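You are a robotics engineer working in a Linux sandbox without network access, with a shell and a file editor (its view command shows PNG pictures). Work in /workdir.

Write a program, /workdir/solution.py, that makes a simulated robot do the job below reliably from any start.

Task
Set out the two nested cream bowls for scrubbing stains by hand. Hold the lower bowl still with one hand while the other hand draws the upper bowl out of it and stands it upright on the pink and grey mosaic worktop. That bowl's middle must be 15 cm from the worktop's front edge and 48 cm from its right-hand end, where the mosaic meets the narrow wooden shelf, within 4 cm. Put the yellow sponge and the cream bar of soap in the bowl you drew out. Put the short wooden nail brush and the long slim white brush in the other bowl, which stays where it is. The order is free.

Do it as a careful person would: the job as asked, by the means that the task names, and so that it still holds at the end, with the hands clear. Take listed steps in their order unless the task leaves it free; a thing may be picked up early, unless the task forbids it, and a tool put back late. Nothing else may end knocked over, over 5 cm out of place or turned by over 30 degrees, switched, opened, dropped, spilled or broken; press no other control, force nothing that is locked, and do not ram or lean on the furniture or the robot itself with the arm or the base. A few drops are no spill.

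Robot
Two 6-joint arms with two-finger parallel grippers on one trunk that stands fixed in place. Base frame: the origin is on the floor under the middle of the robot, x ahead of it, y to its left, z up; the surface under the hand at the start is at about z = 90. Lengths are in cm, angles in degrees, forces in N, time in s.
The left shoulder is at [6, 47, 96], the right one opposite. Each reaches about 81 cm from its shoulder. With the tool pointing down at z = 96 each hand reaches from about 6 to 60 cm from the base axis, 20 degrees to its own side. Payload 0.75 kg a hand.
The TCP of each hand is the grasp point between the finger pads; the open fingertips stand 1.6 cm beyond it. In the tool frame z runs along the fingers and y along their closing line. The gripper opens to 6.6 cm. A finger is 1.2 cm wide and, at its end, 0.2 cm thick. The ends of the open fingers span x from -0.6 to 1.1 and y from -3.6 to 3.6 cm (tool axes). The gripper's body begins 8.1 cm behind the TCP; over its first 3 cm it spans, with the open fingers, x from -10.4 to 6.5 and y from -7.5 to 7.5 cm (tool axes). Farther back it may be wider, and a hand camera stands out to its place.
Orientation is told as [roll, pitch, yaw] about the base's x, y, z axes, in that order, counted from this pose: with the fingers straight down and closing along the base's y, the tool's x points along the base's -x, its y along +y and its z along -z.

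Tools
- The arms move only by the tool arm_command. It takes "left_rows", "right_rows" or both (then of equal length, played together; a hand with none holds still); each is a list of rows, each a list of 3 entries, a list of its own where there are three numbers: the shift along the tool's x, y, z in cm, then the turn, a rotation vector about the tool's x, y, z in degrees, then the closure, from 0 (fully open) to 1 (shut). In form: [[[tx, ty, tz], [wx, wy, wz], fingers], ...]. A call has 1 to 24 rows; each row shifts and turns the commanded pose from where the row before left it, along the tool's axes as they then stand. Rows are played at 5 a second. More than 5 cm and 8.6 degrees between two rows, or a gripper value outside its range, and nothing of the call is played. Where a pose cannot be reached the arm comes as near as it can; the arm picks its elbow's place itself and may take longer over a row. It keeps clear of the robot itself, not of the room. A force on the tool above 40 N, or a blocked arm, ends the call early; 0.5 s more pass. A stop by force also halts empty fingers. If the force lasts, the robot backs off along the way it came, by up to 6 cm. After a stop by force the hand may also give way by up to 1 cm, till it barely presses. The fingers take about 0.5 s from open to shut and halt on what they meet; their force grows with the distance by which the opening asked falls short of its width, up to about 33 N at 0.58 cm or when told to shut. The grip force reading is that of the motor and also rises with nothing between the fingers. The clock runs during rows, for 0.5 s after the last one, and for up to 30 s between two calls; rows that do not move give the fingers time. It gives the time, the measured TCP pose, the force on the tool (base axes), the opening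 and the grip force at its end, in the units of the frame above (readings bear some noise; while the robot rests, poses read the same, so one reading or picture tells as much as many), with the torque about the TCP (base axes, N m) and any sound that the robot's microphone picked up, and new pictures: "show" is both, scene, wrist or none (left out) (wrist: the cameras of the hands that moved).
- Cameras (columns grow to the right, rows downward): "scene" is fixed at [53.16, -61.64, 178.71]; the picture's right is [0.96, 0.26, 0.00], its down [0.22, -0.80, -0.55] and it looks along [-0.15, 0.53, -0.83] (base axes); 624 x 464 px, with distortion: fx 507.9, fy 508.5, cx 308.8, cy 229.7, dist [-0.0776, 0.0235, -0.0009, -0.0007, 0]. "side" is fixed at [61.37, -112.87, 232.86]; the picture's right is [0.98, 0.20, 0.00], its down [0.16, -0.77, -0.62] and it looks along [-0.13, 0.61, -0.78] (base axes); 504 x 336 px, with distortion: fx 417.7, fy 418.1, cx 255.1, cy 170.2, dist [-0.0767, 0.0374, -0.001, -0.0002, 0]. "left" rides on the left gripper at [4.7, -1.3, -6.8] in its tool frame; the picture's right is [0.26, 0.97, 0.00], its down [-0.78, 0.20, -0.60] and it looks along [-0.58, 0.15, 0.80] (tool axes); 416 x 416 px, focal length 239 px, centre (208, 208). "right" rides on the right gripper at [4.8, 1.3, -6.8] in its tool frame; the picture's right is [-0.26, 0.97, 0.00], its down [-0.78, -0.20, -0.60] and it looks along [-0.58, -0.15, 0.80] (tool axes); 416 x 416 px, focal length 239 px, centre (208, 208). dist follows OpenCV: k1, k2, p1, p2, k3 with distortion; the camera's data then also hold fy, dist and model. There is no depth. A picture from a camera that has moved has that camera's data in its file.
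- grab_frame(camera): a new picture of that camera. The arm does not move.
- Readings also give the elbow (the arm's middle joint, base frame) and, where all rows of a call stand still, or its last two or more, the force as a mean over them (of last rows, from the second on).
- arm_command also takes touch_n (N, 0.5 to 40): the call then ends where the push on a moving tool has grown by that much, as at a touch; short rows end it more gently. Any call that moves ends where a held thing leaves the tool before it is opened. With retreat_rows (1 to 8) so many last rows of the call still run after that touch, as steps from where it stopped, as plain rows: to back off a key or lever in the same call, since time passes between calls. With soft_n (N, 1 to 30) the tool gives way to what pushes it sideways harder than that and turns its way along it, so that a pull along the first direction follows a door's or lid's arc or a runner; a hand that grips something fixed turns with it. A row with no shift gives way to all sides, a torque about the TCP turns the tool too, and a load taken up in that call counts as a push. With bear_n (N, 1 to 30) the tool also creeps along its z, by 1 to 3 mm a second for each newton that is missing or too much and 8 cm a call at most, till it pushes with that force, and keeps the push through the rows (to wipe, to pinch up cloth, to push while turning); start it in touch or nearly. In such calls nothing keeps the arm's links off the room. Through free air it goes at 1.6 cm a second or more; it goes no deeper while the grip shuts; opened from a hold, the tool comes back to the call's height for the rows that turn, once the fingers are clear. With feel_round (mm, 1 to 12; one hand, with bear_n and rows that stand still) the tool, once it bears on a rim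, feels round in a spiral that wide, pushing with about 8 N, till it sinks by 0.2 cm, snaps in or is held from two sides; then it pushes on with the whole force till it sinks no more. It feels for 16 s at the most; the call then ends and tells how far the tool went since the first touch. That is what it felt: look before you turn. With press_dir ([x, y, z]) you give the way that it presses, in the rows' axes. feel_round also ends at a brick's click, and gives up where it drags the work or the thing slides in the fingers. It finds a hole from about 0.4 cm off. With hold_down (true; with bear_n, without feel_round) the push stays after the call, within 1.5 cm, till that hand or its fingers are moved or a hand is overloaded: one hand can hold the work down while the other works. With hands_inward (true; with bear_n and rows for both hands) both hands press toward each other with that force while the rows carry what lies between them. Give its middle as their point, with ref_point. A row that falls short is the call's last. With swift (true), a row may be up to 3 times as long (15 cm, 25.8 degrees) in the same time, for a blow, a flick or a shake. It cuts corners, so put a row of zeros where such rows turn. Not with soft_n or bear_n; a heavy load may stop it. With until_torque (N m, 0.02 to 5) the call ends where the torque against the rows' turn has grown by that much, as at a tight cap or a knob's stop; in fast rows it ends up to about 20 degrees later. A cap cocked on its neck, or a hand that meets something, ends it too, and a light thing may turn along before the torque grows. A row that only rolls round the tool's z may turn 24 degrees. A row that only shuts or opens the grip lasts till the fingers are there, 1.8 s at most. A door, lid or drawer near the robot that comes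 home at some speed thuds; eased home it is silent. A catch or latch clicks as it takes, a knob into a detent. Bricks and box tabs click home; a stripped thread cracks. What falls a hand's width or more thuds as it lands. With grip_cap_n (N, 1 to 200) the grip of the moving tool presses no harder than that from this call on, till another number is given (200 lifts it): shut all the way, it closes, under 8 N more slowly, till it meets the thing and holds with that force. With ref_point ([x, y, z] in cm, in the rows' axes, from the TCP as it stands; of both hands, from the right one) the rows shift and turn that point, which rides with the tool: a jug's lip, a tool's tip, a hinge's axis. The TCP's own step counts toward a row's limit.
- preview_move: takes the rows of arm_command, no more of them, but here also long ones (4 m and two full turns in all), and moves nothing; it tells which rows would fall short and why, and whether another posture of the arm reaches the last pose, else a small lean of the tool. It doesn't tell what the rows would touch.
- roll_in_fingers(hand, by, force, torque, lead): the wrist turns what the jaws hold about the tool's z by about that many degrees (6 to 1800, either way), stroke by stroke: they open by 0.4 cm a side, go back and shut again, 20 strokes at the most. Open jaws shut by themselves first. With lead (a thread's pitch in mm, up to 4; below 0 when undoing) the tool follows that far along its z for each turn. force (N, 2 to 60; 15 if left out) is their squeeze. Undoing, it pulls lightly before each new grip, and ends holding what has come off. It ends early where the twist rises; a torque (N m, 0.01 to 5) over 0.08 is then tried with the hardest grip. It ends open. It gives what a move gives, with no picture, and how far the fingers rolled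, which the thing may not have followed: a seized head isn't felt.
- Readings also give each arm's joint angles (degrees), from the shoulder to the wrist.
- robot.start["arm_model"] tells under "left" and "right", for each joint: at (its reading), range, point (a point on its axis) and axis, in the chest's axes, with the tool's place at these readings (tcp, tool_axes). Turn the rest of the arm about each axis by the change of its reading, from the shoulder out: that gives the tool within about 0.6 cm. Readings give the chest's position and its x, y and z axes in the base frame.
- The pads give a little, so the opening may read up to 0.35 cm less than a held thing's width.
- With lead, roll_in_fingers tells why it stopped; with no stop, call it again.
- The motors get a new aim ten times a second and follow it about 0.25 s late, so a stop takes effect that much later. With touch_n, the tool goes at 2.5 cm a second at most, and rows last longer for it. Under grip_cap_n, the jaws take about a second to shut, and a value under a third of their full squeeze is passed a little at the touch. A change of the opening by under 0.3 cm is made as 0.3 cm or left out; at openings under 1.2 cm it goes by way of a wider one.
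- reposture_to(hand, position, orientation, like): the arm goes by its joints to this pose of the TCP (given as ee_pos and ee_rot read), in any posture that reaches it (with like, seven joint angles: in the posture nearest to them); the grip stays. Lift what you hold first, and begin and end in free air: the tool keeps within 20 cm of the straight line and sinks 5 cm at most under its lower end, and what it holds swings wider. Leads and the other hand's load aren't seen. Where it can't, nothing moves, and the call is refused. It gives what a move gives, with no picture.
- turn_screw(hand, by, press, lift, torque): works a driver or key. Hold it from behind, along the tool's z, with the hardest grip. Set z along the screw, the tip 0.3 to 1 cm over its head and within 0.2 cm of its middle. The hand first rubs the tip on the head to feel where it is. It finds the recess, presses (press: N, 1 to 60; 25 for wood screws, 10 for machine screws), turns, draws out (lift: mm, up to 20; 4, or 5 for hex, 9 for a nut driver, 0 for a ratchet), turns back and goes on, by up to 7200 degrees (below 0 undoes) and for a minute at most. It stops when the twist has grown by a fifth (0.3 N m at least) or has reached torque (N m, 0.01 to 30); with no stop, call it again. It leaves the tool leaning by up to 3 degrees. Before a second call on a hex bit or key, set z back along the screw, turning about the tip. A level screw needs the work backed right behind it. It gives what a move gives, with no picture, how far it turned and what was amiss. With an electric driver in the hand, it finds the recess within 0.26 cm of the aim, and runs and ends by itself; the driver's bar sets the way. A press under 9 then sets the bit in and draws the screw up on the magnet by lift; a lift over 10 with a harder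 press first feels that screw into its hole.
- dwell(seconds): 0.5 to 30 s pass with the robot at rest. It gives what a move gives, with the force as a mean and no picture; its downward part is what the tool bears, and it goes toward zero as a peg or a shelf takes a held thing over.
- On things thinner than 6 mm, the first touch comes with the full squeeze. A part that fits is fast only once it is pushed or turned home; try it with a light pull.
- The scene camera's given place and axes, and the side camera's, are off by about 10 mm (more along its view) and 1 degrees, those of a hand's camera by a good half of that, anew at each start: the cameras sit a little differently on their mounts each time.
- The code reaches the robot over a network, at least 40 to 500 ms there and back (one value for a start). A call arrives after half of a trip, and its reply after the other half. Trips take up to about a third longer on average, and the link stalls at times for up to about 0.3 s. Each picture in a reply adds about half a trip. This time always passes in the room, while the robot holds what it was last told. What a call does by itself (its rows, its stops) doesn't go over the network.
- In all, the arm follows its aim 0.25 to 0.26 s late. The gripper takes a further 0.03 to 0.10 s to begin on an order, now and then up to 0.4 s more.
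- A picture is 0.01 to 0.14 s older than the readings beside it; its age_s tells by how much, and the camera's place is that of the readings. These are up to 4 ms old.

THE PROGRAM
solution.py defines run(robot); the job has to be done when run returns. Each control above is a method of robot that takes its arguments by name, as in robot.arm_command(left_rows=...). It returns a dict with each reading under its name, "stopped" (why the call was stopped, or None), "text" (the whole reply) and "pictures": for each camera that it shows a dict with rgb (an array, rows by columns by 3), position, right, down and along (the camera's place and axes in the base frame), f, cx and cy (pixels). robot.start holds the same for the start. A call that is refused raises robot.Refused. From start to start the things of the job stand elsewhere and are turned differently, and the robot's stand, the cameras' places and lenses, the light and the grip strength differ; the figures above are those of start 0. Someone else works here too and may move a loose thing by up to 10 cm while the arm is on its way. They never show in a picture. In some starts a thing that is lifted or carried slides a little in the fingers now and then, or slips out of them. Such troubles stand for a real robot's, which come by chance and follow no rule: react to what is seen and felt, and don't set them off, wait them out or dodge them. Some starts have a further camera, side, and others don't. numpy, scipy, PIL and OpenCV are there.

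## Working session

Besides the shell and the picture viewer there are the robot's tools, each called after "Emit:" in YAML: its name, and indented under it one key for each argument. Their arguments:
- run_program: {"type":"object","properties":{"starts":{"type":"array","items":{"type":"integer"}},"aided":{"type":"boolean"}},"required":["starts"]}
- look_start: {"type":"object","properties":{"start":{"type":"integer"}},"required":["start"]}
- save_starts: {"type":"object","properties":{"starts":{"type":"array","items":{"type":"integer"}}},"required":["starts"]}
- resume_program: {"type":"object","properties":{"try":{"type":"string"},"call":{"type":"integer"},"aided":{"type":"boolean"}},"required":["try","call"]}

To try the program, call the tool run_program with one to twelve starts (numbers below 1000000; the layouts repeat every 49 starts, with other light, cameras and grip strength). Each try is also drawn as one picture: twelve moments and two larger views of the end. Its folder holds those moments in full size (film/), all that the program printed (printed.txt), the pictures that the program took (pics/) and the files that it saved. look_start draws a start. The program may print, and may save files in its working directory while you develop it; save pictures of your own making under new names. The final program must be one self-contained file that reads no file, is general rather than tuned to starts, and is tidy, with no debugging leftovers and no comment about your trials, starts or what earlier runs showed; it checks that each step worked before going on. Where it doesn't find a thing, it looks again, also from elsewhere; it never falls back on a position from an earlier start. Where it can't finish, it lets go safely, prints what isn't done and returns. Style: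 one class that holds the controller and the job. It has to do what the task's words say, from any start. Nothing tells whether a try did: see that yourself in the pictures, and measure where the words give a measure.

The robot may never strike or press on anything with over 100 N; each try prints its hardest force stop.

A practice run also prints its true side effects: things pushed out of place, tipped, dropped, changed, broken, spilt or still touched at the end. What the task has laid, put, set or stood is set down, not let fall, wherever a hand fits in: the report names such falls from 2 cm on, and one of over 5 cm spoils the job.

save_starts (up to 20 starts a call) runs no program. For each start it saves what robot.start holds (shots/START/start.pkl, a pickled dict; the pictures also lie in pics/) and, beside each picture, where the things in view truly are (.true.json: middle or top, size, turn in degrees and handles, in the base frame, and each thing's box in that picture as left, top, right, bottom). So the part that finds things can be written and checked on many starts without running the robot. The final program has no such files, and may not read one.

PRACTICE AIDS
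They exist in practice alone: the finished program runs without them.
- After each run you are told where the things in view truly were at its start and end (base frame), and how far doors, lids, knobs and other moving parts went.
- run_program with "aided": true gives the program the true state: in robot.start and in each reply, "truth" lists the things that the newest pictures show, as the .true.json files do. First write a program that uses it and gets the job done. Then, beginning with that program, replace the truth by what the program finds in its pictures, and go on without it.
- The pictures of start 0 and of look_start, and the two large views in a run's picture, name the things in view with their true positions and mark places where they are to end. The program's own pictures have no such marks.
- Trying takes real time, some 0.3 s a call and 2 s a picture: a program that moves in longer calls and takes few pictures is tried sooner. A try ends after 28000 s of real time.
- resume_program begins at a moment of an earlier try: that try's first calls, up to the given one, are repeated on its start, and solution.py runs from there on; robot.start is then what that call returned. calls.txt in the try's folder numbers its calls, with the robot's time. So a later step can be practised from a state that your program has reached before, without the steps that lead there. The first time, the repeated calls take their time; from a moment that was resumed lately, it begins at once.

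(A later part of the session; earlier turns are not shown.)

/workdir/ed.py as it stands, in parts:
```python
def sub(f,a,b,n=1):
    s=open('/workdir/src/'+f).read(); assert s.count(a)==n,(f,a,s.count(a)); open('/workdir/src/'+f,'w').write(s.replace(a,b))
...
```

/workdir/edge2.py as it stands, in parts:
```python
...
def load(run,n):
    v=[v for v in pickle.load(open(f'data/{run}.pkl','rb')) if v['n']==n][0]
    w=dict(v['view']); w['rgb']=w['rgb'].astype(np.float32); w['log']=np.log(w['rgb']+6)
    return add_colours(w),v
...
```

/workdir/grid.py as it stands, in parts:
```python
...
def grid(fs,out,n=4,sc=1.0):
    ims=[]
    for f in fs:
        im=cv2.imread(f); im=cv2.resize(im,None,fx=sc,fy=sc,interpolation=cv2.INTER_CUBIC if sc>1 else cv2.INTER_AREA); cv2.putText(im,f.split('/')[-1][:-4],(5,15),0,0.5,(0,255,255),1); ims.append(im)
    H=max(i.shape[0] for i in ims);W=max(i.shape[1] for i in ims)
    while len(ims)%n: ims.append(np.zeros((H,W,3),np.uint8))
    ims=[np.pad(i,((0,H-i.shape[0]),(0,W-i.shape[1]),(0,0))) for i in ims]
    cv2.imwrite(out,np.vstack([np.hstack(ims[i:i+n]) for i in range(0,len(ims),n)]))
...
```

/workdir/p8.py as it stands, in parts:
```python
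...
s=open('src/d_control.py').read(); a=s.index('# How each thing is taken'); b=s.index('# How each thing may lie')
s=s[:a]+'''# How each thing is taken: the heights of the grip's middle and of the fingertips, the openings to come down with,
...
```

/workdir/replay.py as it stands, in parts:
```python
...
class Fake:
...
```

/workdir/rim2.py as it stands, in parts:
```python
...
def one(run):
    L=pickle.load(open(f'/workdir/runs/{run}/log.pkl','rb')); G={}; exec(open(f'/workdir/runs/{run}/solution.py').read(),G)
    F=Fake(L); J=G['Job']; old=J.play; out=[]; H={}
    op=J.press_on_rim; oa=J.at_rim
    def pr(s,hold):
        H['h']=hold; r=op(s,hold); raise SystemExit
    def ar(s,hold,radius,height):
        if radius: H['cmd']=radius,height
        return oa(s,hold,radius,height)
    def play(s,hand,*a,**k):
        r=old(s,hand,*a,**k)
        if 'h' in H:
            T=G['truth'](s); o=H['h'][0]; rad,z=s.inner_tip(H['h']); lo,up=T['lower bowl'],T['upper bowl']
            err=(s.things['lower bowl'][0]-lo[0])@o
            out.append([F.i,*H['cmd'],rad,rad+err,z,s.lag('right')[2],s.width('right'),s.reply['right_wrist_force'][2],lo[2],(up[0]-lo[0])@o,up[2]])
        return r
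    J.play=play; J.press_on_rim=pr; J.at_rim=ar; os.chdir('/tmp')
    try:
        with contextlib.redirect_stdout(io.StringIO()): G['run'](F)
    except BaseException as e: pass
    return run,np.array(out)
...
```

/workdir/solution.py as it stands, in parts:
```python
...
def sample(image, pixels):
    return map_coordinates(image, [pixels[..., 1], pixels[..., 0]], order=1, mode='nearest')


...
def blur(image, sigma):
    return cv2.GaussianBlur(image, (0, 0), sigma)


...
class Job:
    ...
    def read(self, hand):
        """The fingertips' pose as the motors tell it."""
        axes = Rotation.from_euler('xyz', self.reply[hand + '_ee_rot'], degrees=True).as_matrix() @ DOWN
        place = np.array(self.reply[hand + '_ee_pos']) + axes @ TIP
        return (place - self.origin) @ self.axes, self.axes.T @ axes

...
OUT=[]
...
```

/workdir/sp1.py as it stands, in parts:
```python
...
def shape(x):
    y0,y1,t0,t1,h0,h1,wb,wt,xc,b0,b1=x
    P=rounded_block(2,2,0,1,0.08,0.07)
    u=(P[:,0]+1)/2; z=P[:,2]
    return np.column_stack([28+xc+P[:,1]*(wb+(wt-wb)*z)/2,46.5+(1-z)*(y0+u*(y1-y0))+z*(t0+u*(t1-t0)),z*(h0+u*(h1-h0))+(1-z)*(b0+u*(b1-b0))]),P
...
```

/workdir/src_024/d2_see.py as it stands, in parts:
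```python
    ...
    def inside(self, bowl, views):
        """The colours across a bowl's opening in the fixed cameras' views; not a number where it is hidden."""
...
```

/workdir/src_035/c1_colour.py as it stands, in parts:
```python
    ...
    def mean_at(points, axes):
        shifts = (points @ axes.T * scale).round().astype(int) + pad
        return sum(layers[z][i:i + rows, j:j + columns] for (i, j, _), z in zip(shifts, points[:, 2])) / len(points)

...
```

```bash
cd /workdir && cat src/c1_colour.py; cat lp.py rp2.py
```

```text
# ---------------------------------------------------------------- the things' shapes

def rounded_block(length, width, low, high, corner, chamfer):
    """The corner points of a block along x."""
    angles = np.radians((np.arange(4)[:, None] * 90 + [0, 30, 60, 90]).ravel())
    middles = np.repeat([[1, 1], [-1, 1], [-1, -1], [1, -1]], 4, 0) * [length / 2 - corner, width / 2 - corner]
    ring = np.column_stack([np.cos(angles), np.sin(angles)])
    return np.vstack([np.column_stack([middles + ring * (corner - inset), np.full(16, z)]) for z, inset in
                      ((low, chamfer), (low + chamfer, 0), (high - chamfer, 0), (high, chamfer))])


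def circle(radius, z, count=48):
    angles = np.linspace(0, 2 * np.pi, count, endpoint=False)
    return np.column_stack([radius * np.cos(angles), radius * np.sin(angles), np.full(count, z)])


RIM_RADIUS, RIM_HEIGHT, WALL, NEST = 7.45, 6.8, 0.35, 2.5
# A bowl's outside as radius and height.
PROFILE = np.array([[3.3, 0], [3.66, 0.5], [4.16, 1], [4.84, 1.5], [5.37, 2], [5.87, 2.5], [6.24, 3], [6.54, 3.5],
                    [6.79, 4], [6.98, 4.5], [7.16, 5], [7.3, 5.5], [7.4, 6.1], [RIM_RADIUS, RIM_HEIGHT - 0.05]])
BOWL = np.vstack([circle(*ring) for ring in PROFILE])
# The middle line of the white brush's handle; its head lies toward x.
HANDLE = np.array([[-7.8, -0.1, 0.6], [-5.3, -0.2, 1.0], [-3, -0.33, 1.65], [-1, -0.36, 1.76], [1, -0.29, 1.65],
                   [4, -0.05, 1.4]])
HANDLE_RINGS = HANDLE[:, None] + circle(1, 0, 12)[:, [2, 0, 1]] * [0, 0.62, 0.52]
# The sponge is thicker toward x.
WEDGE = rounded_block(9.2, 5.95, 0, 2.8, 0.3, 0.2)
WEDGE[:, 2] *= 1 + 0.074 * WEDGE[:, 0]

BOWLS = ('lower bowl', 'upper bowl')
ROUND = (*BOWLS, 'stack')
LOPSIDED = ('sponge', 'white brush')
# The turns about its length with which a thing may lie after a fall.
ROLLS = {'sponge': (0, 90), 'nail brush': (0, 180, 90), 'white brush': (0, 90, -90, 180)}
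# The mix of yellowness, redness and brightness by which each thing stands out in a bowl, and by how much at least.
SIGNS = {'sponge': ((1, 0, 0), 0.4), 'soap': ((0, 0, 1), 0.6), 'nail brush': ((0, 2, 0), 0.13),
         'white brush': ((-2, 0, 0), 0.18)}
# Each thing as it lies on the worktop: the convex parts that show its colour.
SHAPES = {
    'lower bowl': [BOWL],
    'upper bowl': [BOWL],
    'stack': [BOWL, BOWL + UP * NEST],
    'sponge': [WEDGE],
    'soap': [rounded_block(7.4, 4.6, 0, 2.0, 0.9, 0.45)],
    'nail brush': [rounded_block(9.5, 3.6, 1.4, 3.4, 1.0, 0.35)],
    'white brush': [rounded_block(3.8, 1.3, 0.1, 2.0, 0.1, 0.05) + [5.9, 0, 0]]
                   + [HANDLE_RINGS[k:k + 2].reshape(-1, 3) for k in range(len(HANDLE) - 1)],
}


def parts_at(kind, place, axes):
    return [part @ axes.T + place for part in SHAPES[kind]]


def silhouette(view, parts, grow=0):
    mask = np.zeros(view['rgb'].shape[:2], np.uint8)
    for part in parts:
        part = part[(part - view['p']) @ view['R'][:, 2] > 0.5]
        if len(part) > 2:
            cv2.fillConvexPoly(mask, cv2.convexHull((8 * project(view, part)).astype(np.int32)), 1, shift=3)
    return cv2.dilate(mask, np.ones((2 * grow + 1, 2 * grow + 1), np.uint8)) > 0


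def outline(view, parts):
    """Points on the silhouette of convex parts: their places, their outward directions in the picture, their parts."""
    hulls, points, normals, owners = [], [], [], []
    for owner, part in enumerate(parts):
        part = part[(part - view['p']) @ view['R'][:, 2] > 0.5]
        pixels = project(view, part).astype(np.float32)
        order = cv2.convexHull(pixels, returnPoints=False)[:, 0] if len(part) > 2 else []
        hulls.append(pixels[order])
        for a, b in zip(order, np.roll(order, -1)):
            length = min(np.linalg.norm(pixels[b] - pixels[a]) / 3, np.linalg.norm(part[b] - part[a]) / 0.25)
            count = int(length + 0.7)
            for share in (np.arange(count) + 0.5) / max(count, 1):
                points.append(part[a] + share * (part[b] - part[a]))
                normals.append(unit((pixels[b] - pixels[a])[::-1] * [1, -1]))
                owners.append(owner)
    points, normals, owners = np.reshape(points, (-1, 3)), np.reshape(normals, (-1, 2)), np.array(owners, int)
    pixels = project(view, points)
    keep = in_picture(view, pixels, 4)
    for other, hull in enumerate(hulls):
        for k in np.flatnonzero(keep & (owners != other) & (len(hull) > 2)):
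            keep[k] = cv2.pointPolygonTest(hull, (pixels[k] + normals[k]).tolist(), False) < 0
    return points[keep], normals[keep], owners[keep]


# ---------------------------------------------------------------- finding the things

def chroma(log):
    """Yellowness, redness and brightness of logarithmic colours."""
    red, green, blue = np.moveaxis(log, -1, 0)
    return np.stack([(red + green) / 2 - blue, red - green, green], -1)


def add_colours(view):
    """Give a registered view its colours relative to the grey tiles nearby, and what lies under each pixel."""
    height, width = view['hidden'].shape
    ground = on_plane(view, rays(view, np.mgrid[:height, :width].reshape(2, -1).T[:, ::-1])).reshape(height, width, 3)
    colour = chroma(blur(view['log'], 0.7))
    row, column = tile_counts(ground)
    inset = 0.5 - np.maximum(abs(row % 1 - 0.5), abs(column % 1 - 0.5))
    mosaic = on_mosaic(ground, -0.2) & (np.linalg.norm(ground - view['p'], axis=-1) < 4.5 * view['p'][2])
    chosen = np.flatnonzero(mosaic & ~view['hidden'] & (inset > 0.22))
    chosen = chosen[np.linspace(0, len(chosen) - 1, 900).astype(int)]
    points, tiles = ground.reshape(-1, 3)[chosen], colour.reshape(-1, 3)[chosen]
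    pink = on_pink(points)
    plain = tiles[:, 2] > np.percentile(tiles[:, 2], 85) - 1.3
    plain &= tiles[:, 0] < np.percentile(tiles[plain, 0], 15) + 0.13
    to_pink = np.array([0.04, 0.19, -0.45])
    if min((plain & pink).sum(), (plain & ~pink).sum()) > 30:
        to_pink = np.median(tiles[plain & pink], 0) - np.median(tiles[plain & ~pink], 0)
    grey = tiles - pink[:, None] * to_pink
    usual = np.median(grey[plain], 0)
    trust = plain / (1 + np.sum(((grey - usual) / [0.07, 0.07, 0.5]) ** 2, 1)) ** 2
    coarse = np.clip(ground[6::12, 6::12, None, :2], 0, [DEPTH, FRONT_WIDTH])
    weight = trust * np.exp(-np.sum((coarse - points[:, :2]) ** 2, -1) / 80)
    field = (weight @ grey + usual) / (weight.sum(-1, keepdims=True) + 1)
    colour = colour - cv2.resize(field.astype(np.float32), (width, height))
    view.update(colour=colour, mosaic=mosaic, grout=inset < 0.13, pink=on_pink(ground, 0.13), to_pink=to_pink,
                hidden=view['hidden'] | (cv2.dilate((colour[..., 2] < -1.05).astype(np.uint8), np.ones((3, 3))) > 0))
    return view


def hide_furniture(view):
    """Mark where something pale that is bigger than the bowls stands between a fixed camera and the worktop."""
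    gain = view['f'][0] / np.linalg.norm(view['p'] - [DEPTH / 2, FRONT_WIDTH / 2, 0])
    pale = cv2.morphologyEx(np.uint8(view['colour'][..., 2] > 0), cv2.MORPH_CLOSE, np.ones((int(1.3 * gain) | 1,) * 2))
    core = distance_transform_edt(pale) > 11 * gain
    furniture = core.any() & (distance_transform_edt(~core) < 11 * gain + 2)
    return {**view, 'hidden': view['hidden'] | furniture}


def ramp(value, low, high):
    return np.clip((value - low) / (high - low), 0, 1)


def creaminess(view, kind):
    """How yellowish each pixel is. Cream things turn white where they are overexposed."""
    cream = view['colour'] @ [1, -0.3, 0]
    if kind in ROUND or kind == 'soap':
        cream += 0.3 * ramp(blur(view['rgb'][..., 1], 0.7), 140, 250) * ramp(view['colour'][..., 2], 0, 0.45)
    return cream


def likeness(view, kind):
    """How much each pixel has the thing's colour, from 0 to 1."""
    _, red, bright = np.moveaxis(view['colour'], -1, 0)
    cream = creaminess(view, kind)
    if kind == 'sponge':
        return ramp(cream, 0.45, 0.75)
    if kind == 'nail brush':
        return ramp(cream, 0.1, 0.36) * ramp(red, 0.09, 0.15) * ramp(cream, 0.75, 0.6)
    if kind == 'white brush':
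        pale = bright - 1.5 * red + 2 * np.clip(cream, -0.05, 0.05)
        over_pink = ramp(pale / (1.5 * view['to_pink'][1] - view['to_pink'][2]), -0.65, -0.25)
        return np.where(view['pink'], over_pink, 0.15 + 0.85 * ramp(pale, -0.05, 0.45)) * ramp(cream, 0.2, 0.13)
    return ramp(cream, 0.03, 0.17) * ramp(cream, 0.45, 0.35) * ramp(red, 0.19, 0.13)


def evidence(view, kind, covered):
    """For each pixel: 1 speaks for the thing, -1 against it."""
    votes = 2 * likeness(view, kind).astype(np.float32) - 1
    if kind == 'nail brush':
        bristles = int(1.5 * view['f'][0] / view['p'][2]) * 2 + 1
        votes = cv2.morphologyEx(votes, cv2.MORPH_CLOSE, cv2.getStructuringElement(cv2.MORPH_ELLIPSE, (bristles,) * 2))
    votes = np.where(view['mosaic'], votes, np.minimum(votes, 0) * (kind != 'white brush'))
    if kind == 'white brush':
        votes = np.where(view['grout'], 0.5 * votes, votes)
    if kind in BOWLS:
        covered = covered | (likeness(view, 'sponge') + likeness(view, 'nail brush') > 0.5)
    return np.where(view['hidden'] | covered, 0, votes).astype(np.float32)


def probes(kind):
    """Points inside a thing, and points around it."""
    if kind == 'white brush':
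        x = np.linspace(-7.3, 7.3, 19)
        line = np.column_stack([x, np.interp(x, *HANDLE.T[:2]), np.interp(x, *HANDLE.T[::2]).round(0).clip(0.8, 1.6)])
        return line, np.vstack([line[::2] + [0, 1.7, 0], line[::2] - [0, 1.7, 0], line[[0, -1]] * [1.25, 1, 1]])
    if kind in ROUND:
        brim = RIM_HEIGHT + NEST * (kind == 'stack') - 0.3
        inside = np.vstack([circle(6.8, brim, 16), circle(3.5, brim, 8), circle(5.8, 3, 8), circle(3.2, 0.8, 6)])
        return inside, circle(9.2, brim, 16)
    low, high = SHAPES[kind][0].min(0), SHAPES[kind][0].max(0)
    box = np.stack(np.meshgrid(np.linspace(-1, 1, 5), [-1, 0, 1], [0]), -1).reshape(-1, 3)
    rim = box[abs(box).max(1) == 1]
    return box * (high - 0.6) + UP * (low + high) / 2, rim * (high + 1.5) + UP * (low + high) / 2


def search(views, kind, covers, near=None, sunk=0.0):
    """The best place and yaw for a thing on the worktop, with a score of 1 for a clear view of it. covers holds the
    parts of other things, near limits the search to a place's surroundings, and sunk looks for the colour lower."""
    scale, pad = 2.5, 25
    low, high = np.array([0.0, 0.0]), np.array([REACHED_DEPTH, FRONT_WIDTH + 1])
    if near is not None:
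        low, high = near[:2] - 11, near[:2] + 11
    grid = ground_grid(*np.transpose([low - pad / scale, high + pad / scale]), scale)
    inside, around = (points - sunk * UP for points in probes(kind))
    layers = {z: np.zeros(grid.shape[:2], np.float32) for z in inside[:, 2]}
    seen = np.zeros(grid.shape[:2], np.float32)
    for view in views:
        votes = evidence(view, kind, silhouette(view, covers, 2))
        for z in layers:
            points = grid + UP * z
            pixels = project(view, points)
            visible = in_picture(view, pixels) & ((points - view['p']) @ view['R'][:, 2] > 1)
            layers[z] += blur(sample(votes, pixels) * visible, 0.5)
            seen += blur(1.0 * (sample(abs(votes), pixels) * visible > 0), 3) / len(layers)
    rows, columns = np.array(grid.shape[:2]) - 2 * pad

    def mean_at(points, axes):
        shifts = (points @ axes.T * scale).round().astype(int) + pad
        return sum(layers[z][i:i + rows, j:j + columns] for (i, j, _), z in zip(shifts, points[:, 2])) / len(points)

    best = (-1.0, None, 0.0)
    for yaw in [0] if kind in ROUND else range(0, 360, 4) if kind == 'white brush' else range(0, 180, 6):
        axes = turn(UP * yaw)
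        within, without = mean_at(inside, axes), mean_at(around, axes)
        score = (within + np.minimum(within, -without)) / 2
        score = score / np.sqrt(np.maximum(seen[pad:pad + rows, pad:pad + columns], 1))
        i, j = np.unravel_index(score.argmax(), score.shape)
        if score[i, j] > best[0]:
            best = float(score[i, j]), grid[i + pad, j + pad], yaw
    return best


def edges(view, kind, parts, covered, reach):
    """Where the picture shows the parts' outline, at most reach cm from where it is expected.
    Returns the outline's points, directions and parts, the pixels seen, and how many points were in view."""
    points, normals, owners = outline(view, parts)
    pixels = project(view, points)
    gain = view['f'][0] / np.median((np.vstack(parts) - view['p']) @ view['R'][:, 2]).clip(5)
    half = int(2 * max(reach * gain, 1.5)) + 3
    strip = pixels[:, None] + np.arange(-half, half + 1)[:, None] * 0.5 * normals[:, None]
    blocked = view['hidden'] | covered
    if kind == 'white brush':
        profile = np.stack([sample(view['colour'][..., k], strip) for k in range(3)], -1) @ [2, -1.5, 1]
        step, least = abs(profile[:, :-6] - profile[:, 6:]), 0.07
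        grout = sample((view['grout'] & view['mosaic']).astype(np.float32), strip) > 0.5
        step *= np.where(grout[:, 6:] | grout[:, 3:-3], 0.25, 1)
    else:
        profile = sample(creaminess(view, kind), strip)
        step, least = profile[:, :-6] - profile[:, 6:], {'sponge': 0.25, 'nail brush': 0.12}.get(kind, 0.05)
    clear = sample(blocked.astype(np.float32), strip).max(1, initial=0) == 0
    offset, strength = peak_offset(step)
    good = clear & (strength > least) & (abs(offset) < half - 3.5)
    return points[good], normals[good], owners[good], (pixels + normals * offset[:, None] * 0.5)[good], clear.sum()


def fit_outline(views, kind, pose_of, start, leeway, covers=(), reaches=(0.9, 0.5, 0.25)):
    """Refine the numbers from which pose_of makes the (place, axes) of each part. leeway tells how far each may be
    off. Returns them, the share of the outline in view that agrees, and how many of its points do."""
    numbers, leeway = np.array(start, float), np.array(leeway, float)
    covered = [silhouette(view, covers, 2) for view in views]
    for reach in reaches:
        poses = pose_of(numbers)
        parts = [part @ axes.T + place for part, (place, axes) in zip(SHAPES[kind], poses)]
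        found = [edges(view, kind, parts, mask, reach) for view, mask in zip(views, covered)]
        own = []
        for points, _, owners, _, _ in found:
            places, axes = (np.array(column)[owners] for column in zip(*poses))
            own.append(np.einsum('nij,ni->nj', axes, points - places))

        def misfit(trial):
            places, axes = (np.array(column) for column in zip(*pose_of(trial)))
            gaps = []
            for view, local, (_, normals, owners, seen, _) in zip(views, own, found):
                points = np.einsum('nij,nj->ni', axes[owners], local) + places[owners]
                gain = view['f'][0] / np.linalg.norm(points - view['p'], axis=1)
                gaps.append(np.sum((project(view, points) - seen) * normals, 1) / np.hypot(0.6, 0.07 * gain))
            gaps, scale = np.concatenate(gaps), max(1, 3 * reach)
            return np.r_[np.sign(gaps) * scale * np.sqrt(np.log1p((gaps / scale) ** 2)), (trial - start) / leeway]

        fit = least_squares(misfit, numbers, x_scale=leeway, max_nfev=15)
        numbers = fit.x
    agreeing = np.sum(abs(fit.fun[:-len(numbers)]) < 1.1)
    return numbers, agreeing / max(sum(f[-1] for f in found), 12), agreeing


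def fit_lying(views, kind, place, yaw, covers=(), slides=(0,), either_way=True):
    """Refine the place and yaw of a thing that lies on the worktop, on whichever side. slides are the shifts along
    its length to start from. Returns place and yaw, and the share of the outline that agrees."""
    def fit(roll, flip, slide):
        rolled, points = turn([roll, 0, 0]), np.vstack(SHAPES[kind])
        middle = (points[:, 2].min() + points[:, 2].max()) / 2
        shift = [0, middle * rolled[2, 1], -(points @ rolled[2]).min() if roll else 0]

        def pose_of(numbers):
            level = turn(UP * numbers[2])
            return [(np.r_[numbers[:2], 0] + level @ shift, level @ rolled)] * len(SHAPES[kind])

        start = [*(place + slide * heading(yaw))[:2], yaw + flip]
        return fit_outline(views, kind, pose_of, start, [1, 1, 10], covers)

    fits, flips = [], (0, 180) if either_way and kind in LOPSIDED else (0,)
    for roll in ROLLS.get(kind, (0,)):
        fits += [fit(roll, flip, slide) for flip in flips for slide in slides]
        numbers, share, _ = max(fits, key=lambda result: result[2] * result[1] ** 0.7)
        if share > (0.62 if kind == 'white brush' else 0.8):
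            break
    return np.r_[numbers[:2], 0], numbers[2], share


def shows_in_bowl(view, kind, pose, bowl):
    """Whether a thing, at about this pose, stands out against the inside of the bowl at that place."""
    mix, least = SIGNS[kind]
    signal = view['colour'] @ np.float32(mix)
    opening = silhouette(view, [circle(RIM_RADIUS - 0.6, RIM_HEIGHT) + bowl])
    for shift in box_points(*[np.arange(-1.5, 1.6, 0.5)] * 2, [0]):
        parts = parts_at(kind, pose[0] + shift, pose[1])
        own = silhouette(view, parts) & opening
        around = silhouette(view, parts, 8) & opening & ~own
        if min(own.sum(), around.sum()) > 150 and np.median(signal[own]) - np.median(signal[around]) > least:
            return True
    return False
"""lp.py RUN out ncols scale n1 n2 ...: montage of the pictures at these log indices"""
import pickle,sys,cv2,numpy as np
run,out,n,sc=sys.argv[1],sys.argv[2],int(sys.argv[3]),float(sys.argv[4])
ims=[]; cache={}
for a in sys.argv[5:]:
    r=run
    if ':' in a: r,a=a.split(':')
    if r not in cache: cache[r]=pickle.load(open(f'runs/{r}/log.pkl','rb'))
    L=cache[r]; i=int(a)
    for c,p in L[i][2].get('pictures',{}).items():
        im=cv2.resize(np.ascontiguousarray(np.asarray(p['rgb'],np.uint8)[...,::-1]),None,fx=sc,fy=sc,interpolation=cv2.INTER_CUBIC if sc>1 else cv2.INTER_AREA)
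        cv2.putText(im,f'{r[-7:]} {i} {c}',(5,15),0,0.5,(0,255,255),1); ims.append(im)
H=max(i.shape[0] for i in ims);W=max(i.shape[1] for i in ims)
while len(ims)%n: ims.append(np.zeros((H,W,3),np.uint8))
ims=[np.pad(i,((0,H-i.shape[0]),(0,W-i.shape[1]),(0,0))) for i in ims]
cv2.imwrite(out,np.vstack([np.hstack(ims[i:i+n]) for i in range(0,len(ims),n)]))
"""rp2.py RUN a-b: right inner tip relative to the true lower bowl"""
import pickle,sys,io,contextlib,os,numpy as np
from replay import Fake
run=sys.argv[1]; R=[tuple(map(int,a.split('-'))) for a in sys.argv[2:]]
L=pickle.load(open(f'runs/{run}/log.pkl','rb')); G={}; exec(open(f'runs/{run}/solution.py').read(),G)
F=Fake(L); J=G['Job']; old=J.play; out=[]; H={}
oh=J.hold_lower_bowl
def hl(s,hold): H['h']=hold; return oh(s,hold)
J.hold_lower_bowl=hl
def play(s,hand,*a,**k):
    r=old(s,hand,*a,**k)
    if any(a<=F.i<=b for a,b in R):
        T=G['truth'](s); o=H['h'][0]; rad,z=s.inner_tip(H['h']); lo,up=T['lower bowl'],T['upper bowl']
        err=(s.things['lower bowl'][0]-lo[0])@o
        out.append('%d %s r %.2f true %.2f z %.2f lag out %.2f z %.2f w %.2f | lower %s t%.0f upper rel out %.2f z %.2f t%.0f F %s'%(F.i,hand[0],rad,rad+err,z,s.lag('right')@o,s.lag('right')[2],s.width('right'),lo[0],lo[2],(up[0]-lo[0])@o,up[0][2],up[2],np.array(s.reply['right_wrist_force'])))
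    if F.i>max(b for a,b in R): raise SystemExit
    return r
J.play=play; os.chdir('/tmp')
try:
    with contextlib.redirect_stdout(io.StringIO()): G['run'](F)
except SystemExit: pass
print('\n'.join(' '.join(l.split()) for l in out))
```

```bash
cd /workdir && python - <<'E'
import pickle
L=pickle.load(open('runs/036_start209/log.pkl','rb'))
print([(i,k.get('camera')) for i,(n,k,r) in enumerate(L) if n=='grab_frame' and 168<i<205])
E
python lp.py 036_start209 v/a.png 3 1.3 175 177 179 183 200 203
```

```text
[(169, 'left'), (171, 'right'), (172, 'scene'), (173, 'side'), (175, 'right'), (177, 'left'), (179, 'right'), (180, 'scene'), (181, 'side'), (183, 'right'), (185, 'left'), (187, 'right'), (188, 'scene'), (189, 'side'), (191, 'right'), (193, 'left'), (195, 'right'), (196, 'scene'), (197, 'side'), (200, 'right'), (203, 'right')]
```

View /workdir/v/a.png

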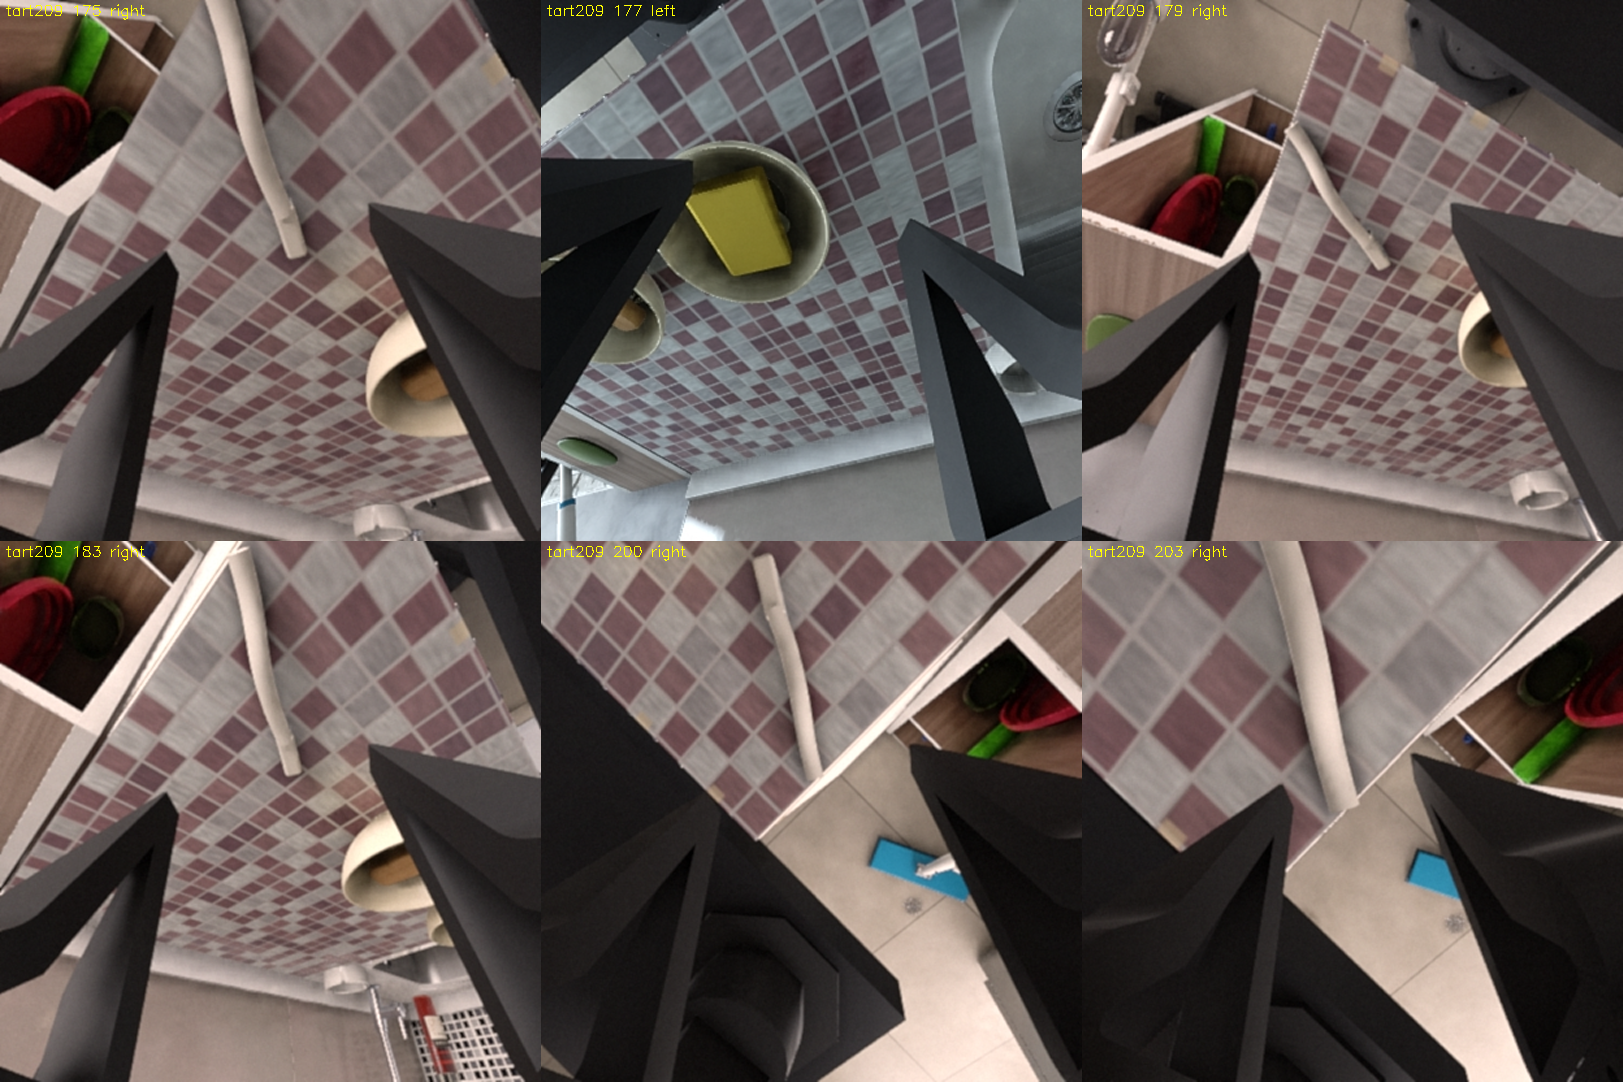

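```bash
cd /workdir && cat replay.py; cat > wb9.py <<'E'
"""wb9.py RUN call: replay to the inspect ending at this call; show evidence and fits"""
import pickle,sys,io,contextlib,os,numpy as np,cv2
from replay import Fake
np.set_printoptions(precision=2,suppress=True,linewidth=200)
run,call=sys.argv[1],int(sys.argv[2])
L=pickle.load(open(f'runs/{run}/log.pkl','rb')); G={}; exec(open(f'runs/{run}/solution.py').read(),G)
F=Fake(L); J=G['Job']; old=J.recognise; S={}
def rec(s,name,views,near=None):
    if name=='white brush' and F.i==call:
        S.update(views=views,near=near,covers=s.covers(name),T=G['truth'](s)[name]); raise SystemExit
    return old(s,name,views,near)
J.recognise=rec; os.chdir('/tmp')
try:
    with contextlib.redirect_stdout(io.StringIO()): G['run'](F)
except SystemExit: pass
os.chdir('/workdir'); pickle.dump(S,open('v/wb9.pkl','wb'))
views,covers=S['views'],S['covers']; print('true',S['T'])
sc,p,y=G['search'](views,'white brush',covers,S['near']); print(sc,p,y)
for v in views: print(G['search']([v],'white brush',covers,S['near']))
ims=[]
for v in views:
    e=G['evidence'](v,'white brush',G['silhouette'](v,covers,2))
    a=np.hstack([v['rgb'][...,::-1].clip(0,255).astype(np.uint8),cv2.cvtColor((127+127*e).astype(np.uint8),cv2.COLOR_GRAY2BGR)])
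    ims.append(a)
cv2.imwrite('v/a.png',np.vstack([ims[0],ims[2]]))
E
python wb9.py 036_start209 181
```

```text
import pickle,sys,io,contextlib,os,numpy as np
class Fake:
    class Refused(Exception): pass
    def __init__(s,L): s.L=L; s.i=0; s.start=L[0][2]
    def __getattr__(s,n):
        def f(**k):
            s.i+=1; assert s.L[s.i][0]==n,(s.i,n,s.L[s.i][0]); return s.L[s.i][2]
        return f
def views(run):
    """Every registration of a run: the guess, the result and the truth."""
    L=pickle.load(open(f'runs/{run}/log.pkl','rb')); G={}; exec(open(f'runs/{run}/solution.py').read(),G)
    F=Fake(L); out=[]; old=G['register']
    w=[t for t in L[0][2]['truth'] if t['name']=='mosaic worktop'][0]['top']; o=np.array([w[0]-26,w[1]-34,90])
    slim=lambda v:None if v is None else {k:(v[k].astype(np.uint8) if k=='rgb' else v[k]) for k in v if k!='log'}
    def register(view,hidden,spread):
        v=old(view,hidden,spread)
        out.append(dict(guess=slim({**view,'hidden':hidden}),view=slim(v),spread=spread,truth=L[F.i][2].get('truth',[]),o=o,n=F.i,hand=L[F.i][1].get('camera','fixed'),run=run))
        return v
    G['register']=register; d=os.getcwd(); os.chdir('/tmp')
    try:
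        with contextlib.redirect_stdout(io.StringIO()): G['run'](F)
    except Exception as e: print(run,repr(e))
    os.chdir(d); return out
if __name__=='__main__':
    for r in sys.argv[1:]:
        V=views(r); print(r,[(v['n'],v['hand'][0],v['view'] and v['view'].get('agreeing')) for v in V]); pickle.dump(V,open(f'data/{r}.pkl','wb'))
true (array([11.4,  6.6,  1.3]), 58.0, 0)
0.9315240383148193 [ 7.46 -0.8   0.  ] 240
(0.47720468044281006, array([11.86,  7.6 ,  0.  ]), 56)
(0.0, array([ 0.26, -4.4 ,  0.  ]), 0)
(0.5082072019577026, array([11.86,  7.2 ,  0.  ]), 56)
(0.4437452554702759, array([11.06,  6.4 ,  0.  ]), 60)
(0.36924389004707336, array([11.06,  6.  ,  0.  ]), 56)
```

View /workdir/v/a.png

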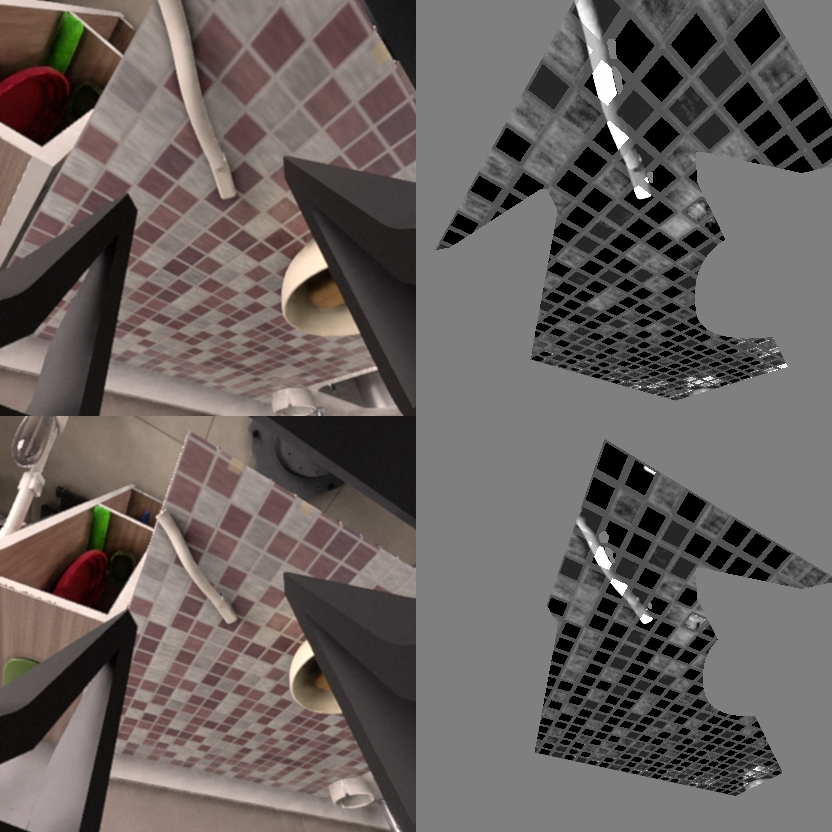

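```bash
cd /workdir && cp -r src src_036 && python - <<'E'
from ed import sub
sub('c1_colour.py','''    layers = {z: np.zeros(grid.shape[:2], np.float32) for z in inside[:, 2]}
    seen = np.zeros(grid.shape[:2], np.float32)
''','''    layers, seen = ({z: np.zeros(grid.shape[:2], np.float32) for z in inside[:, 2]} for _ in range(2))
''')
sub('c1_colour.py','''            seen += blur(1.0 * (sample(abs(votes), pixels) * visible > 0), 3) / len(layers)
''','''            seen[z] += sample(abs(votes), pixels) * visible > 0
''')
sub('c1_colour.py','''    def mean_at(points, axes):
''','''    def mean_at(maps, points, axes):
''')
sub('c1_colour.py','''sum(layers[z][i:i + rows''','''sum(maps[z][i:i + rows''')
sub('c1_colour.py','''        within, without = mean_at(inside, axes), mean_at(around, axes)
        score = (within + np.minimum(within, -without)) / 2
        score = score / np.sqrt(np.maximum(seen[pad:pad + rows, pad:pad + columns], 1))
''','''        within, without = mean_at(layers, inside, axes), mean_at(layers, around, axes)
        score = (within + np.minimum(within, -without)) / 2 / np.sqrt(np.maximum(mean_at(seen, inside, axes), 1))
''')
E
sh mk.sh; cp solution.py new_s.py; cat > se1.py <<'E'
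"""se1.py OUT RUN...: old against new search on recorded runs"""
import pickle,sys,io,contextlib,os,numpy as np
from replay import Fake
N={}; exec(open('new_s.py').read(),N); rows=[]
for run in sys.argv[2:]:
    L=pickle.load(open(f'/workdir/runs/{run}/log.pkl','rb')); G={}; exec(open(f'/workdir/runs/{run}/solution.py').read(),G)
    F=Fake(L); old=G['search']; J=G['Job']; H={}; oi=J.__init__
    def init(s,r): oi(s,r); H['j']=s
    J.__init__=init
    def search(views,kind,*a,**k):
        r=old(views,kind,*a,**k); n=N['search'](views,kind,*a,**k); T=G['truth'](H['j'])
        rows.append(dict(run=run,i=F.i,kind=kind,n=len(views),near=len(a)>1 and a[1] is not None,sunk=k.get('sunk',0),old=r,new=n,T=T.get('lower bowl' if kind=='stack' else kind),held=kind in H['j'].holder,nested=H['j'].nested))
        return r
    G['search']=search; os.chdir('/tmp')
    try:
        with contextlib.redirect_stdout(io.StringIO()): G['run'](F)
    except BaseException as e: print(run,repr(e))
    os.chdir('/workdir'); pickle.dump(rows,open(sys.argv[1],'wb')); print(run,len(rows),flush=True)
E
export OMP_NUM_THREADS=1 OPENBLAS_NUM_THREADS=1
A=$(cd runs; ls -d 036_* 033_* ); B=$(cd runs; ls -d 035_* 034_*)
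(timeout 3000 python se1.py v/se_a.pkl $A > v/se_a.txt 2>&1 &) ; timeout 3000 python se1.py v/se_b.pkl $B > v/se_b.txt 2>&1; tail -n 3 v/se_a.txt v/se_b.txt
```

```text
Still running in the background as job /tmp/bash_jobs.1000/78cd8ba89d60 (pid 14484).
```

```bash
cd /workdir; ps aux | grep se1 | head; tail -n 3 v/se_a.txt v/se_b.txt; wc -l v/se_a.txt v/se_b.txt
```

```text
Shell command timed out.
Tool interaction exceeded 880.0 seconds.
```

```bash

```

```text
(no output)
```

```bash
cd /workdir; tail -n 3 v/se_a.txt v/se_b.txt; wc -l v/se_a.txt v/se_b.txt; free -m; df -h /workdir | tail -1; pgrep -af se1
```

```text
==> v/se_a.txt <==
033_start184 643
036_start153 695
036_start165 762

==> v/se_b.txt <==
035_start102 782
035_start112 827
035_start127 872
 14 v/se_a.txt
 15 v/se_b.txt
 29 total
               total        used        free      shared  buff/cache   available
Mem:            3984         355        3651          13         203        3629
Swap:              0           0           0
/dev/vda        252G   17G   65G  20% /
```

```bash
cd /workdir && cat > se2.py <<'E'
import pickle,sys,numpy as np,collections
np.set_printoptions(precision=2,suppress=True,linewidth=200)
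R=[r for f in sys.argv[1:] for r in pickle.load(open(f,'rb'))]
S=collections.defaultdict(list)
for r in R:
    if r['T'] is None: continue
    c=r['T'][0]; e=lambda x:np.linalg.norm((x[1]-c)[:2]) if x[1] is not None else 99
    inb=r['held'] or (r['kind'] not in('lower bowl','upper bowl','stack') and c[2]>2.5)
    S[r['kind'],bool(inb),bool(r['sunk'])].append((r['old'][0],r['new'][0],e(r['old']),e(r['new']),r['run'],r['i']))
for k,v in sorted(S.items()):
    a=np.array([x[:4] for x in v]); q=[0,2,50,98,100]
    print(k,len(a),'old',np.percentile(a[:,0],q),'new',np.percentile(a[:,1],q))
    if not k[1] and not k[2]:
        print('     err old',np.percentile(a[:,2],[50,90,98,100]),'new',np.percentile(a[:,3],[50,90,98,100]))
        for x in v:
            if max(x[2],x[3])>2.2 or x[1]<0.4: print('        %.2f %.2f err %.1f %.1f %s %d'%x)
E
timeout 100 python se2.py v/se_a.pkl v/se_b.pkl
```

```text
('lower bowl', False, False) 267 old [0.58 0.66 1.13 1.81 1.82] new [0.54 0.59 1.   1.89 1.91]
     err old [0.36 0.68 0.76 1.04] new [0.33 0.65 0.75 1.06]
('nail brush', False, False) 192 old [0.   0.   1.41 2.16 2.4 ] new [0.   0.   1.41 2.18 2.4 ]
     err old [ 0.22 58.27 58.9  59.2 ] new [ 0.22 58.27 58.9  59.2 ]
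        0.00 0.00 err 40.5 40.5 033_start184 163
        0.09 0.09 err 2.4 2.4 033_start184 169
        0.07 0.07 err 2.2 2.2 033_start184 175
        0.36 0.35 err 2.2 2.2 033_start184 181
        0.00 0.00 err 40.5 40.5 033_start184 187
        0.05 0.05 err 2.8 2.8 033_start184 193
        0.01 0.01 err 2.6 2.6 033_start184 199
        0.35 0.35 err 2.6 2.6 033_start184 205
        0.00 0.00 err 40.5 40.5 033_start184 211
        0.04 0.04 err 2.8 2.8 033_start184 217
        0.06 0.05 err 2.6 2.6 033_start184 223
        0.33 0.33 err 2.2 2.2 033_start184 229
        0.00 0.00 err 40.5 40.5 033_start184 235
        0.04 0.04 err 2.8 2.8 033_start184 241
        0.06 0.05 err 2.2 2.2 033_start184 247
        0.38 0.38 err 2.2 2.2 033_start184 253
        0.00 0.00 err 40.5 40.5 033_start184 259
        0.05 0.05 err 2.8 2.8 033_start184 265
        0.01 0.01 err 2.2 2.8 033_start184 271
        0.35 0.35 err 2.2 2.2 033_start184 277
        0.00 0.00 err 40.5 40.5 033_start184 283
        0.06 0.06 err 2.6 2.6 033_start184 289
        0.07 0.07 err 2.2 2.2 033_start184 295
        0.36 0.36 err 2.2 2.2 033_start184 301
        0.00 0.00 err 28.0 28.0 033_start184 307
        0.06 0.06 err 2.4 2.4 033_start184 313
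        0.05 0.05 err 2.2 2.2 033_start184 319
        0.35 0.35 err 2.2 2.2 033_start184 325
        0.00 0.00 err 40.5 40.5 033_start184 368
        0.24 0.24 err 0.7 0.7 036_start165 168
        0.14 0.14 err 0.6 0.6 036_start165 186
        0.00 0.00 err 58.3 58.3 034_start153 276
        0.00 0.00 err 58.3 58.3 034_start153 282
        0.00 0.00 err 59.2 59.2 034_start153 288
        0.00 0.00 err 58.9 58.9 034_start153 294
        0.00 0.00 err 58.3 58.3 034_start153 300
        0.00 0.00 err 58.3 58.3 034_start153 306
        0.00 0.00 err 58.9 58.9 034_start153 312
        0.00 0.00 err 57.7 57.7 034_start153 318
        0.00 0.00 err 58.3 58.3 034_start153 324
        0.00 0.00 err 58.3 58.3 034_start153 330
        0.00 0.00 err 58.9 58.9 034_start153 336
        0.00 0.00 err 58.3 58.3 034_start153 342
        0.00 0.00 err 52.2 52.2 034_start153 348
        0.00 0.00 err 58.3 58.3 034_start153 354
        0.00 0.00 err 58.9 58.9 034_start153 360
        0.00 0.00 err 58.9 58.9 034_start153 366
        0.00 0.00 err 58.3 58.3 034_start153 372
        0.00 0.00 err 58.3 58.3 034_start153 378
        0.00 0.00 err 59.2 59.2 034_start153 384
        0.00 0.00 err 58.6 58.6 034_start153 390
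        0.00 0.00 err 52.2 52.2 034_start153 396
        0.00 0.00 err 58.3 58.3 034_start153 402
        0.00 0.00 err 58.9 58.9 034_start153 408
        0.00 0.00 err 58.6 58.6 034_start153 414
        0.00 0.00 err 58.3 58.3 034_start153 420
        0.00 0.00 err 58.3 58.3 034_start153 426
        0.00 0.00 err 58.9 58.9 034_start153 432
        0.00 0.00 err 58.9 58.9 034_start153 438
        0.00 0.00 err 58.3 58.3 034_start153 480
('nail brush', False, True) 108 old [0.   0.   0.91 1.66 1.81] new [0.   0.   0.9  1.66 1.83]
('nail brush', True, False) 57 old [0.   0.   0.   0.01 0.04] new [0.   0.   0.   0.01 0.04]
('nail brush', True, True) 33 old [0.   0.   0.   0.02 0.05] new [0.   0.   0.   0.02 0.05]
('soap', False, False) 102 old [0.3  0.4  1.5  2.08 2.34] new [0.3  0.42 1.48 2.1  2.33]
     err old [0.22 0.45 1.02 2.7 ] new [0.22 0.45 0.99 2.7 ]
        0.35 0.36 err 0.4 0.4 033_start170 114
        0.30 0.30 err 2.7 2.7 033_start170 211
('soap', True, False) 134 old [0.   0.   0.01 0.21 0.44] new [0.   0.   0.01 0.21 0.44]
('sponge', False, False) 131 old [0.48 0.6  1.53 1.98 2.16] new [0.5  0.61 1.55 1.98 2.22]
     err old [0.1  0.5  0.8  1.01] new [0.1  0.5  0.65 2.62]
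        0.95 0.96 err 1.0 2.6 034_start170 50
('sponge', True, False) 105 old [0. 0. 0. 0. 0.] new [0. 0. 0. 0. 0.]
('stack', False, False) 35 old [0.75 0.8  1.33 1.62 1.71] new [0.67 0.68 1.3  1.67 1.76]
     err old [0.22 0.48 0.65 0.76] new [0.22 0.58 0.66 0.76]
('upper bowl', False, False) 231 old [0.13 0.34 1.01 2.3  2.31] new [0.12 0.27 0.8  1.3  1.35]
     err old [0.32 0.54 0.64 0.78] new [0.28 0.5  0.72 0.81]
        0.19 0.17 err 0.5 0.5 033_start175 142
        0.35 0.27 err 0.5 0.5 033_start175 148
        0.13 0.12 err 0.8 0.8 033_start175 182
        0.32 0.26 err 0.5 0.5 033_start175 188
        0.14 0.13 err 0.5 0.8 033_start175 232
        0.32 0.25 err 0.5 0.5 033_start175 238
('white brush', False, False) 210 old [0.48 0.51 0.85 1.3  1.36] new [0.46 0.48 0.87 1.31 1.36]
     err old [0.54 1.17 8.5  9.18] new [0.58 1.17 6.08 6.5 ]
        0.80 0.74 err 8.5 6.5 033_start180 14
        0.51 0.54 err 8.5 6.5 033_start180 69
        0.51 0.54 err 8.5 6.1 033_start180 105
        0.52 0.54 err 8.5 6.1 033_start180 137
        0.51 0.52 err 8.5 6.5 033_start180 171
        0.64 0.62 err 9.2 6.0 033_start180 179
        0.80 0.89 err 1.1 3.1 034_start127 261
        0.81 0.88 err 0.6 2.4 035_start127 196
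('white brush', True, False) 29 old [0.   0.01 0.09 0.36 0.41] new [0.   0.01 0.09 0.36 0.41]
```

```bash
cd /workdir && grep -n "white brush true\|inspect\|take right white" runs/033_start180/dev.txt | head -24; python - <<'E'
import pickle
for r,a,b in (('033_start175',135,150),('033_start180',170,182)):
    L=pickle.load(open(f'runs/{r}/log.pkl','rb'))
    print([(i,k.get('camera')) for i,(n,k,r) in enumerate(L) if n=='grab_frame' and a<i<b])
E
timeout 100 python wb9.py 033_start180 179
```

```text
16:      white brush true [9.3 8.5 1.3] t0 err [ 5.55 -0.34  0.  ] 180
66:      white brush true [9.3 8.5 1.3] t0 err [4.83 0.23 0.  ] -175 
109:      white brush true [9.3 8.5 1.3] t0 err [ 5.68 -0.34  0.  ] -180 
151:      white brush true [9.3 8.5 1.3] t0 err [3.38 0.01 0.  ] 0 
192:      white brush true [9.3 8.5 1.3] t0 err [5.37 0.22 0.  ] -176 
196:179 269s inspect right white brush  r [ 5.45  4.26 18.86] lag [ 0.42  0.21 -1.14] w 6.58 
197:      white brush true [9.3 8.5 1.3] t0 err [ 5.4  -0.35  0.  ] 180
200:      white brush true [9.3 8.5 1.3] t0 err [ 5.05 -0.36  0.  ] -180
203:      white brush true [9.3 8.5 1.3] t0 err [ 5.35 -0.28  0.  ] -178
205:      white brush true [9.1 8.5 1.3] t0 err [ 5.34 -0.27  0.  ] 180
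207:      white brush true [9.1 8.5 1.3] t0 err [ 5.34 -0.27  0.  ] 180
208:187 297s take right white brush True r [ 8.98  3.27 14.52] lag [-0.09  0.11 -0.34] w 1.18 
209:      white brush true [ 9.   8.6 15.6] t1 err [ 5.34 -0.25 -0.08] 180
215:      white brush true [11.1 29.5  6.1] t28 err [ 5.63 -0.4  -0.45] 178
218:      white brush true [11.1 29.5  6.1] t28 err [ 5.63 -0.4  -0.45] 178 
221:      white brush true [11.1 29.5  6.1] t28 err [ 5.53 -0.48  0.32] 178 
236:      white brush true [11.1 29.5  6.1] t28 err [ 5.67 -0.36  0.32] 178 
[(136, 'left'), (138, 'left'), (140, 'right'), (141, 'scene'), (142, 'side'), (144, 'left'), (146, 'right'), (147, 'scene'), (148, 'side')]
[(171, 'side'), (173, 'right'), (175, 'left'), (177, 'right'), (178, 'scene'), (179, 'side'), (181, 'right')]
true (array([9.3, 8.5, 1.3]), 267.0, 0)
0.6427348256111145 [ 9.43 -0.68  0.  ] 276
(0.23832596838474274, array([9.03, 4.12, 0.  ]), 92)
(0.0, array([-1.77, -7.88, -0.  ]), 0)
(0.37173885107040405, array([9.43, 4.52, 0.  ]), 268)
(0.33372530341148376, array([9.03, 2.12, 0.  ]), 272)
(0.2929514944553375, array([9.03, 2.52, 0.  ]), 272)
```

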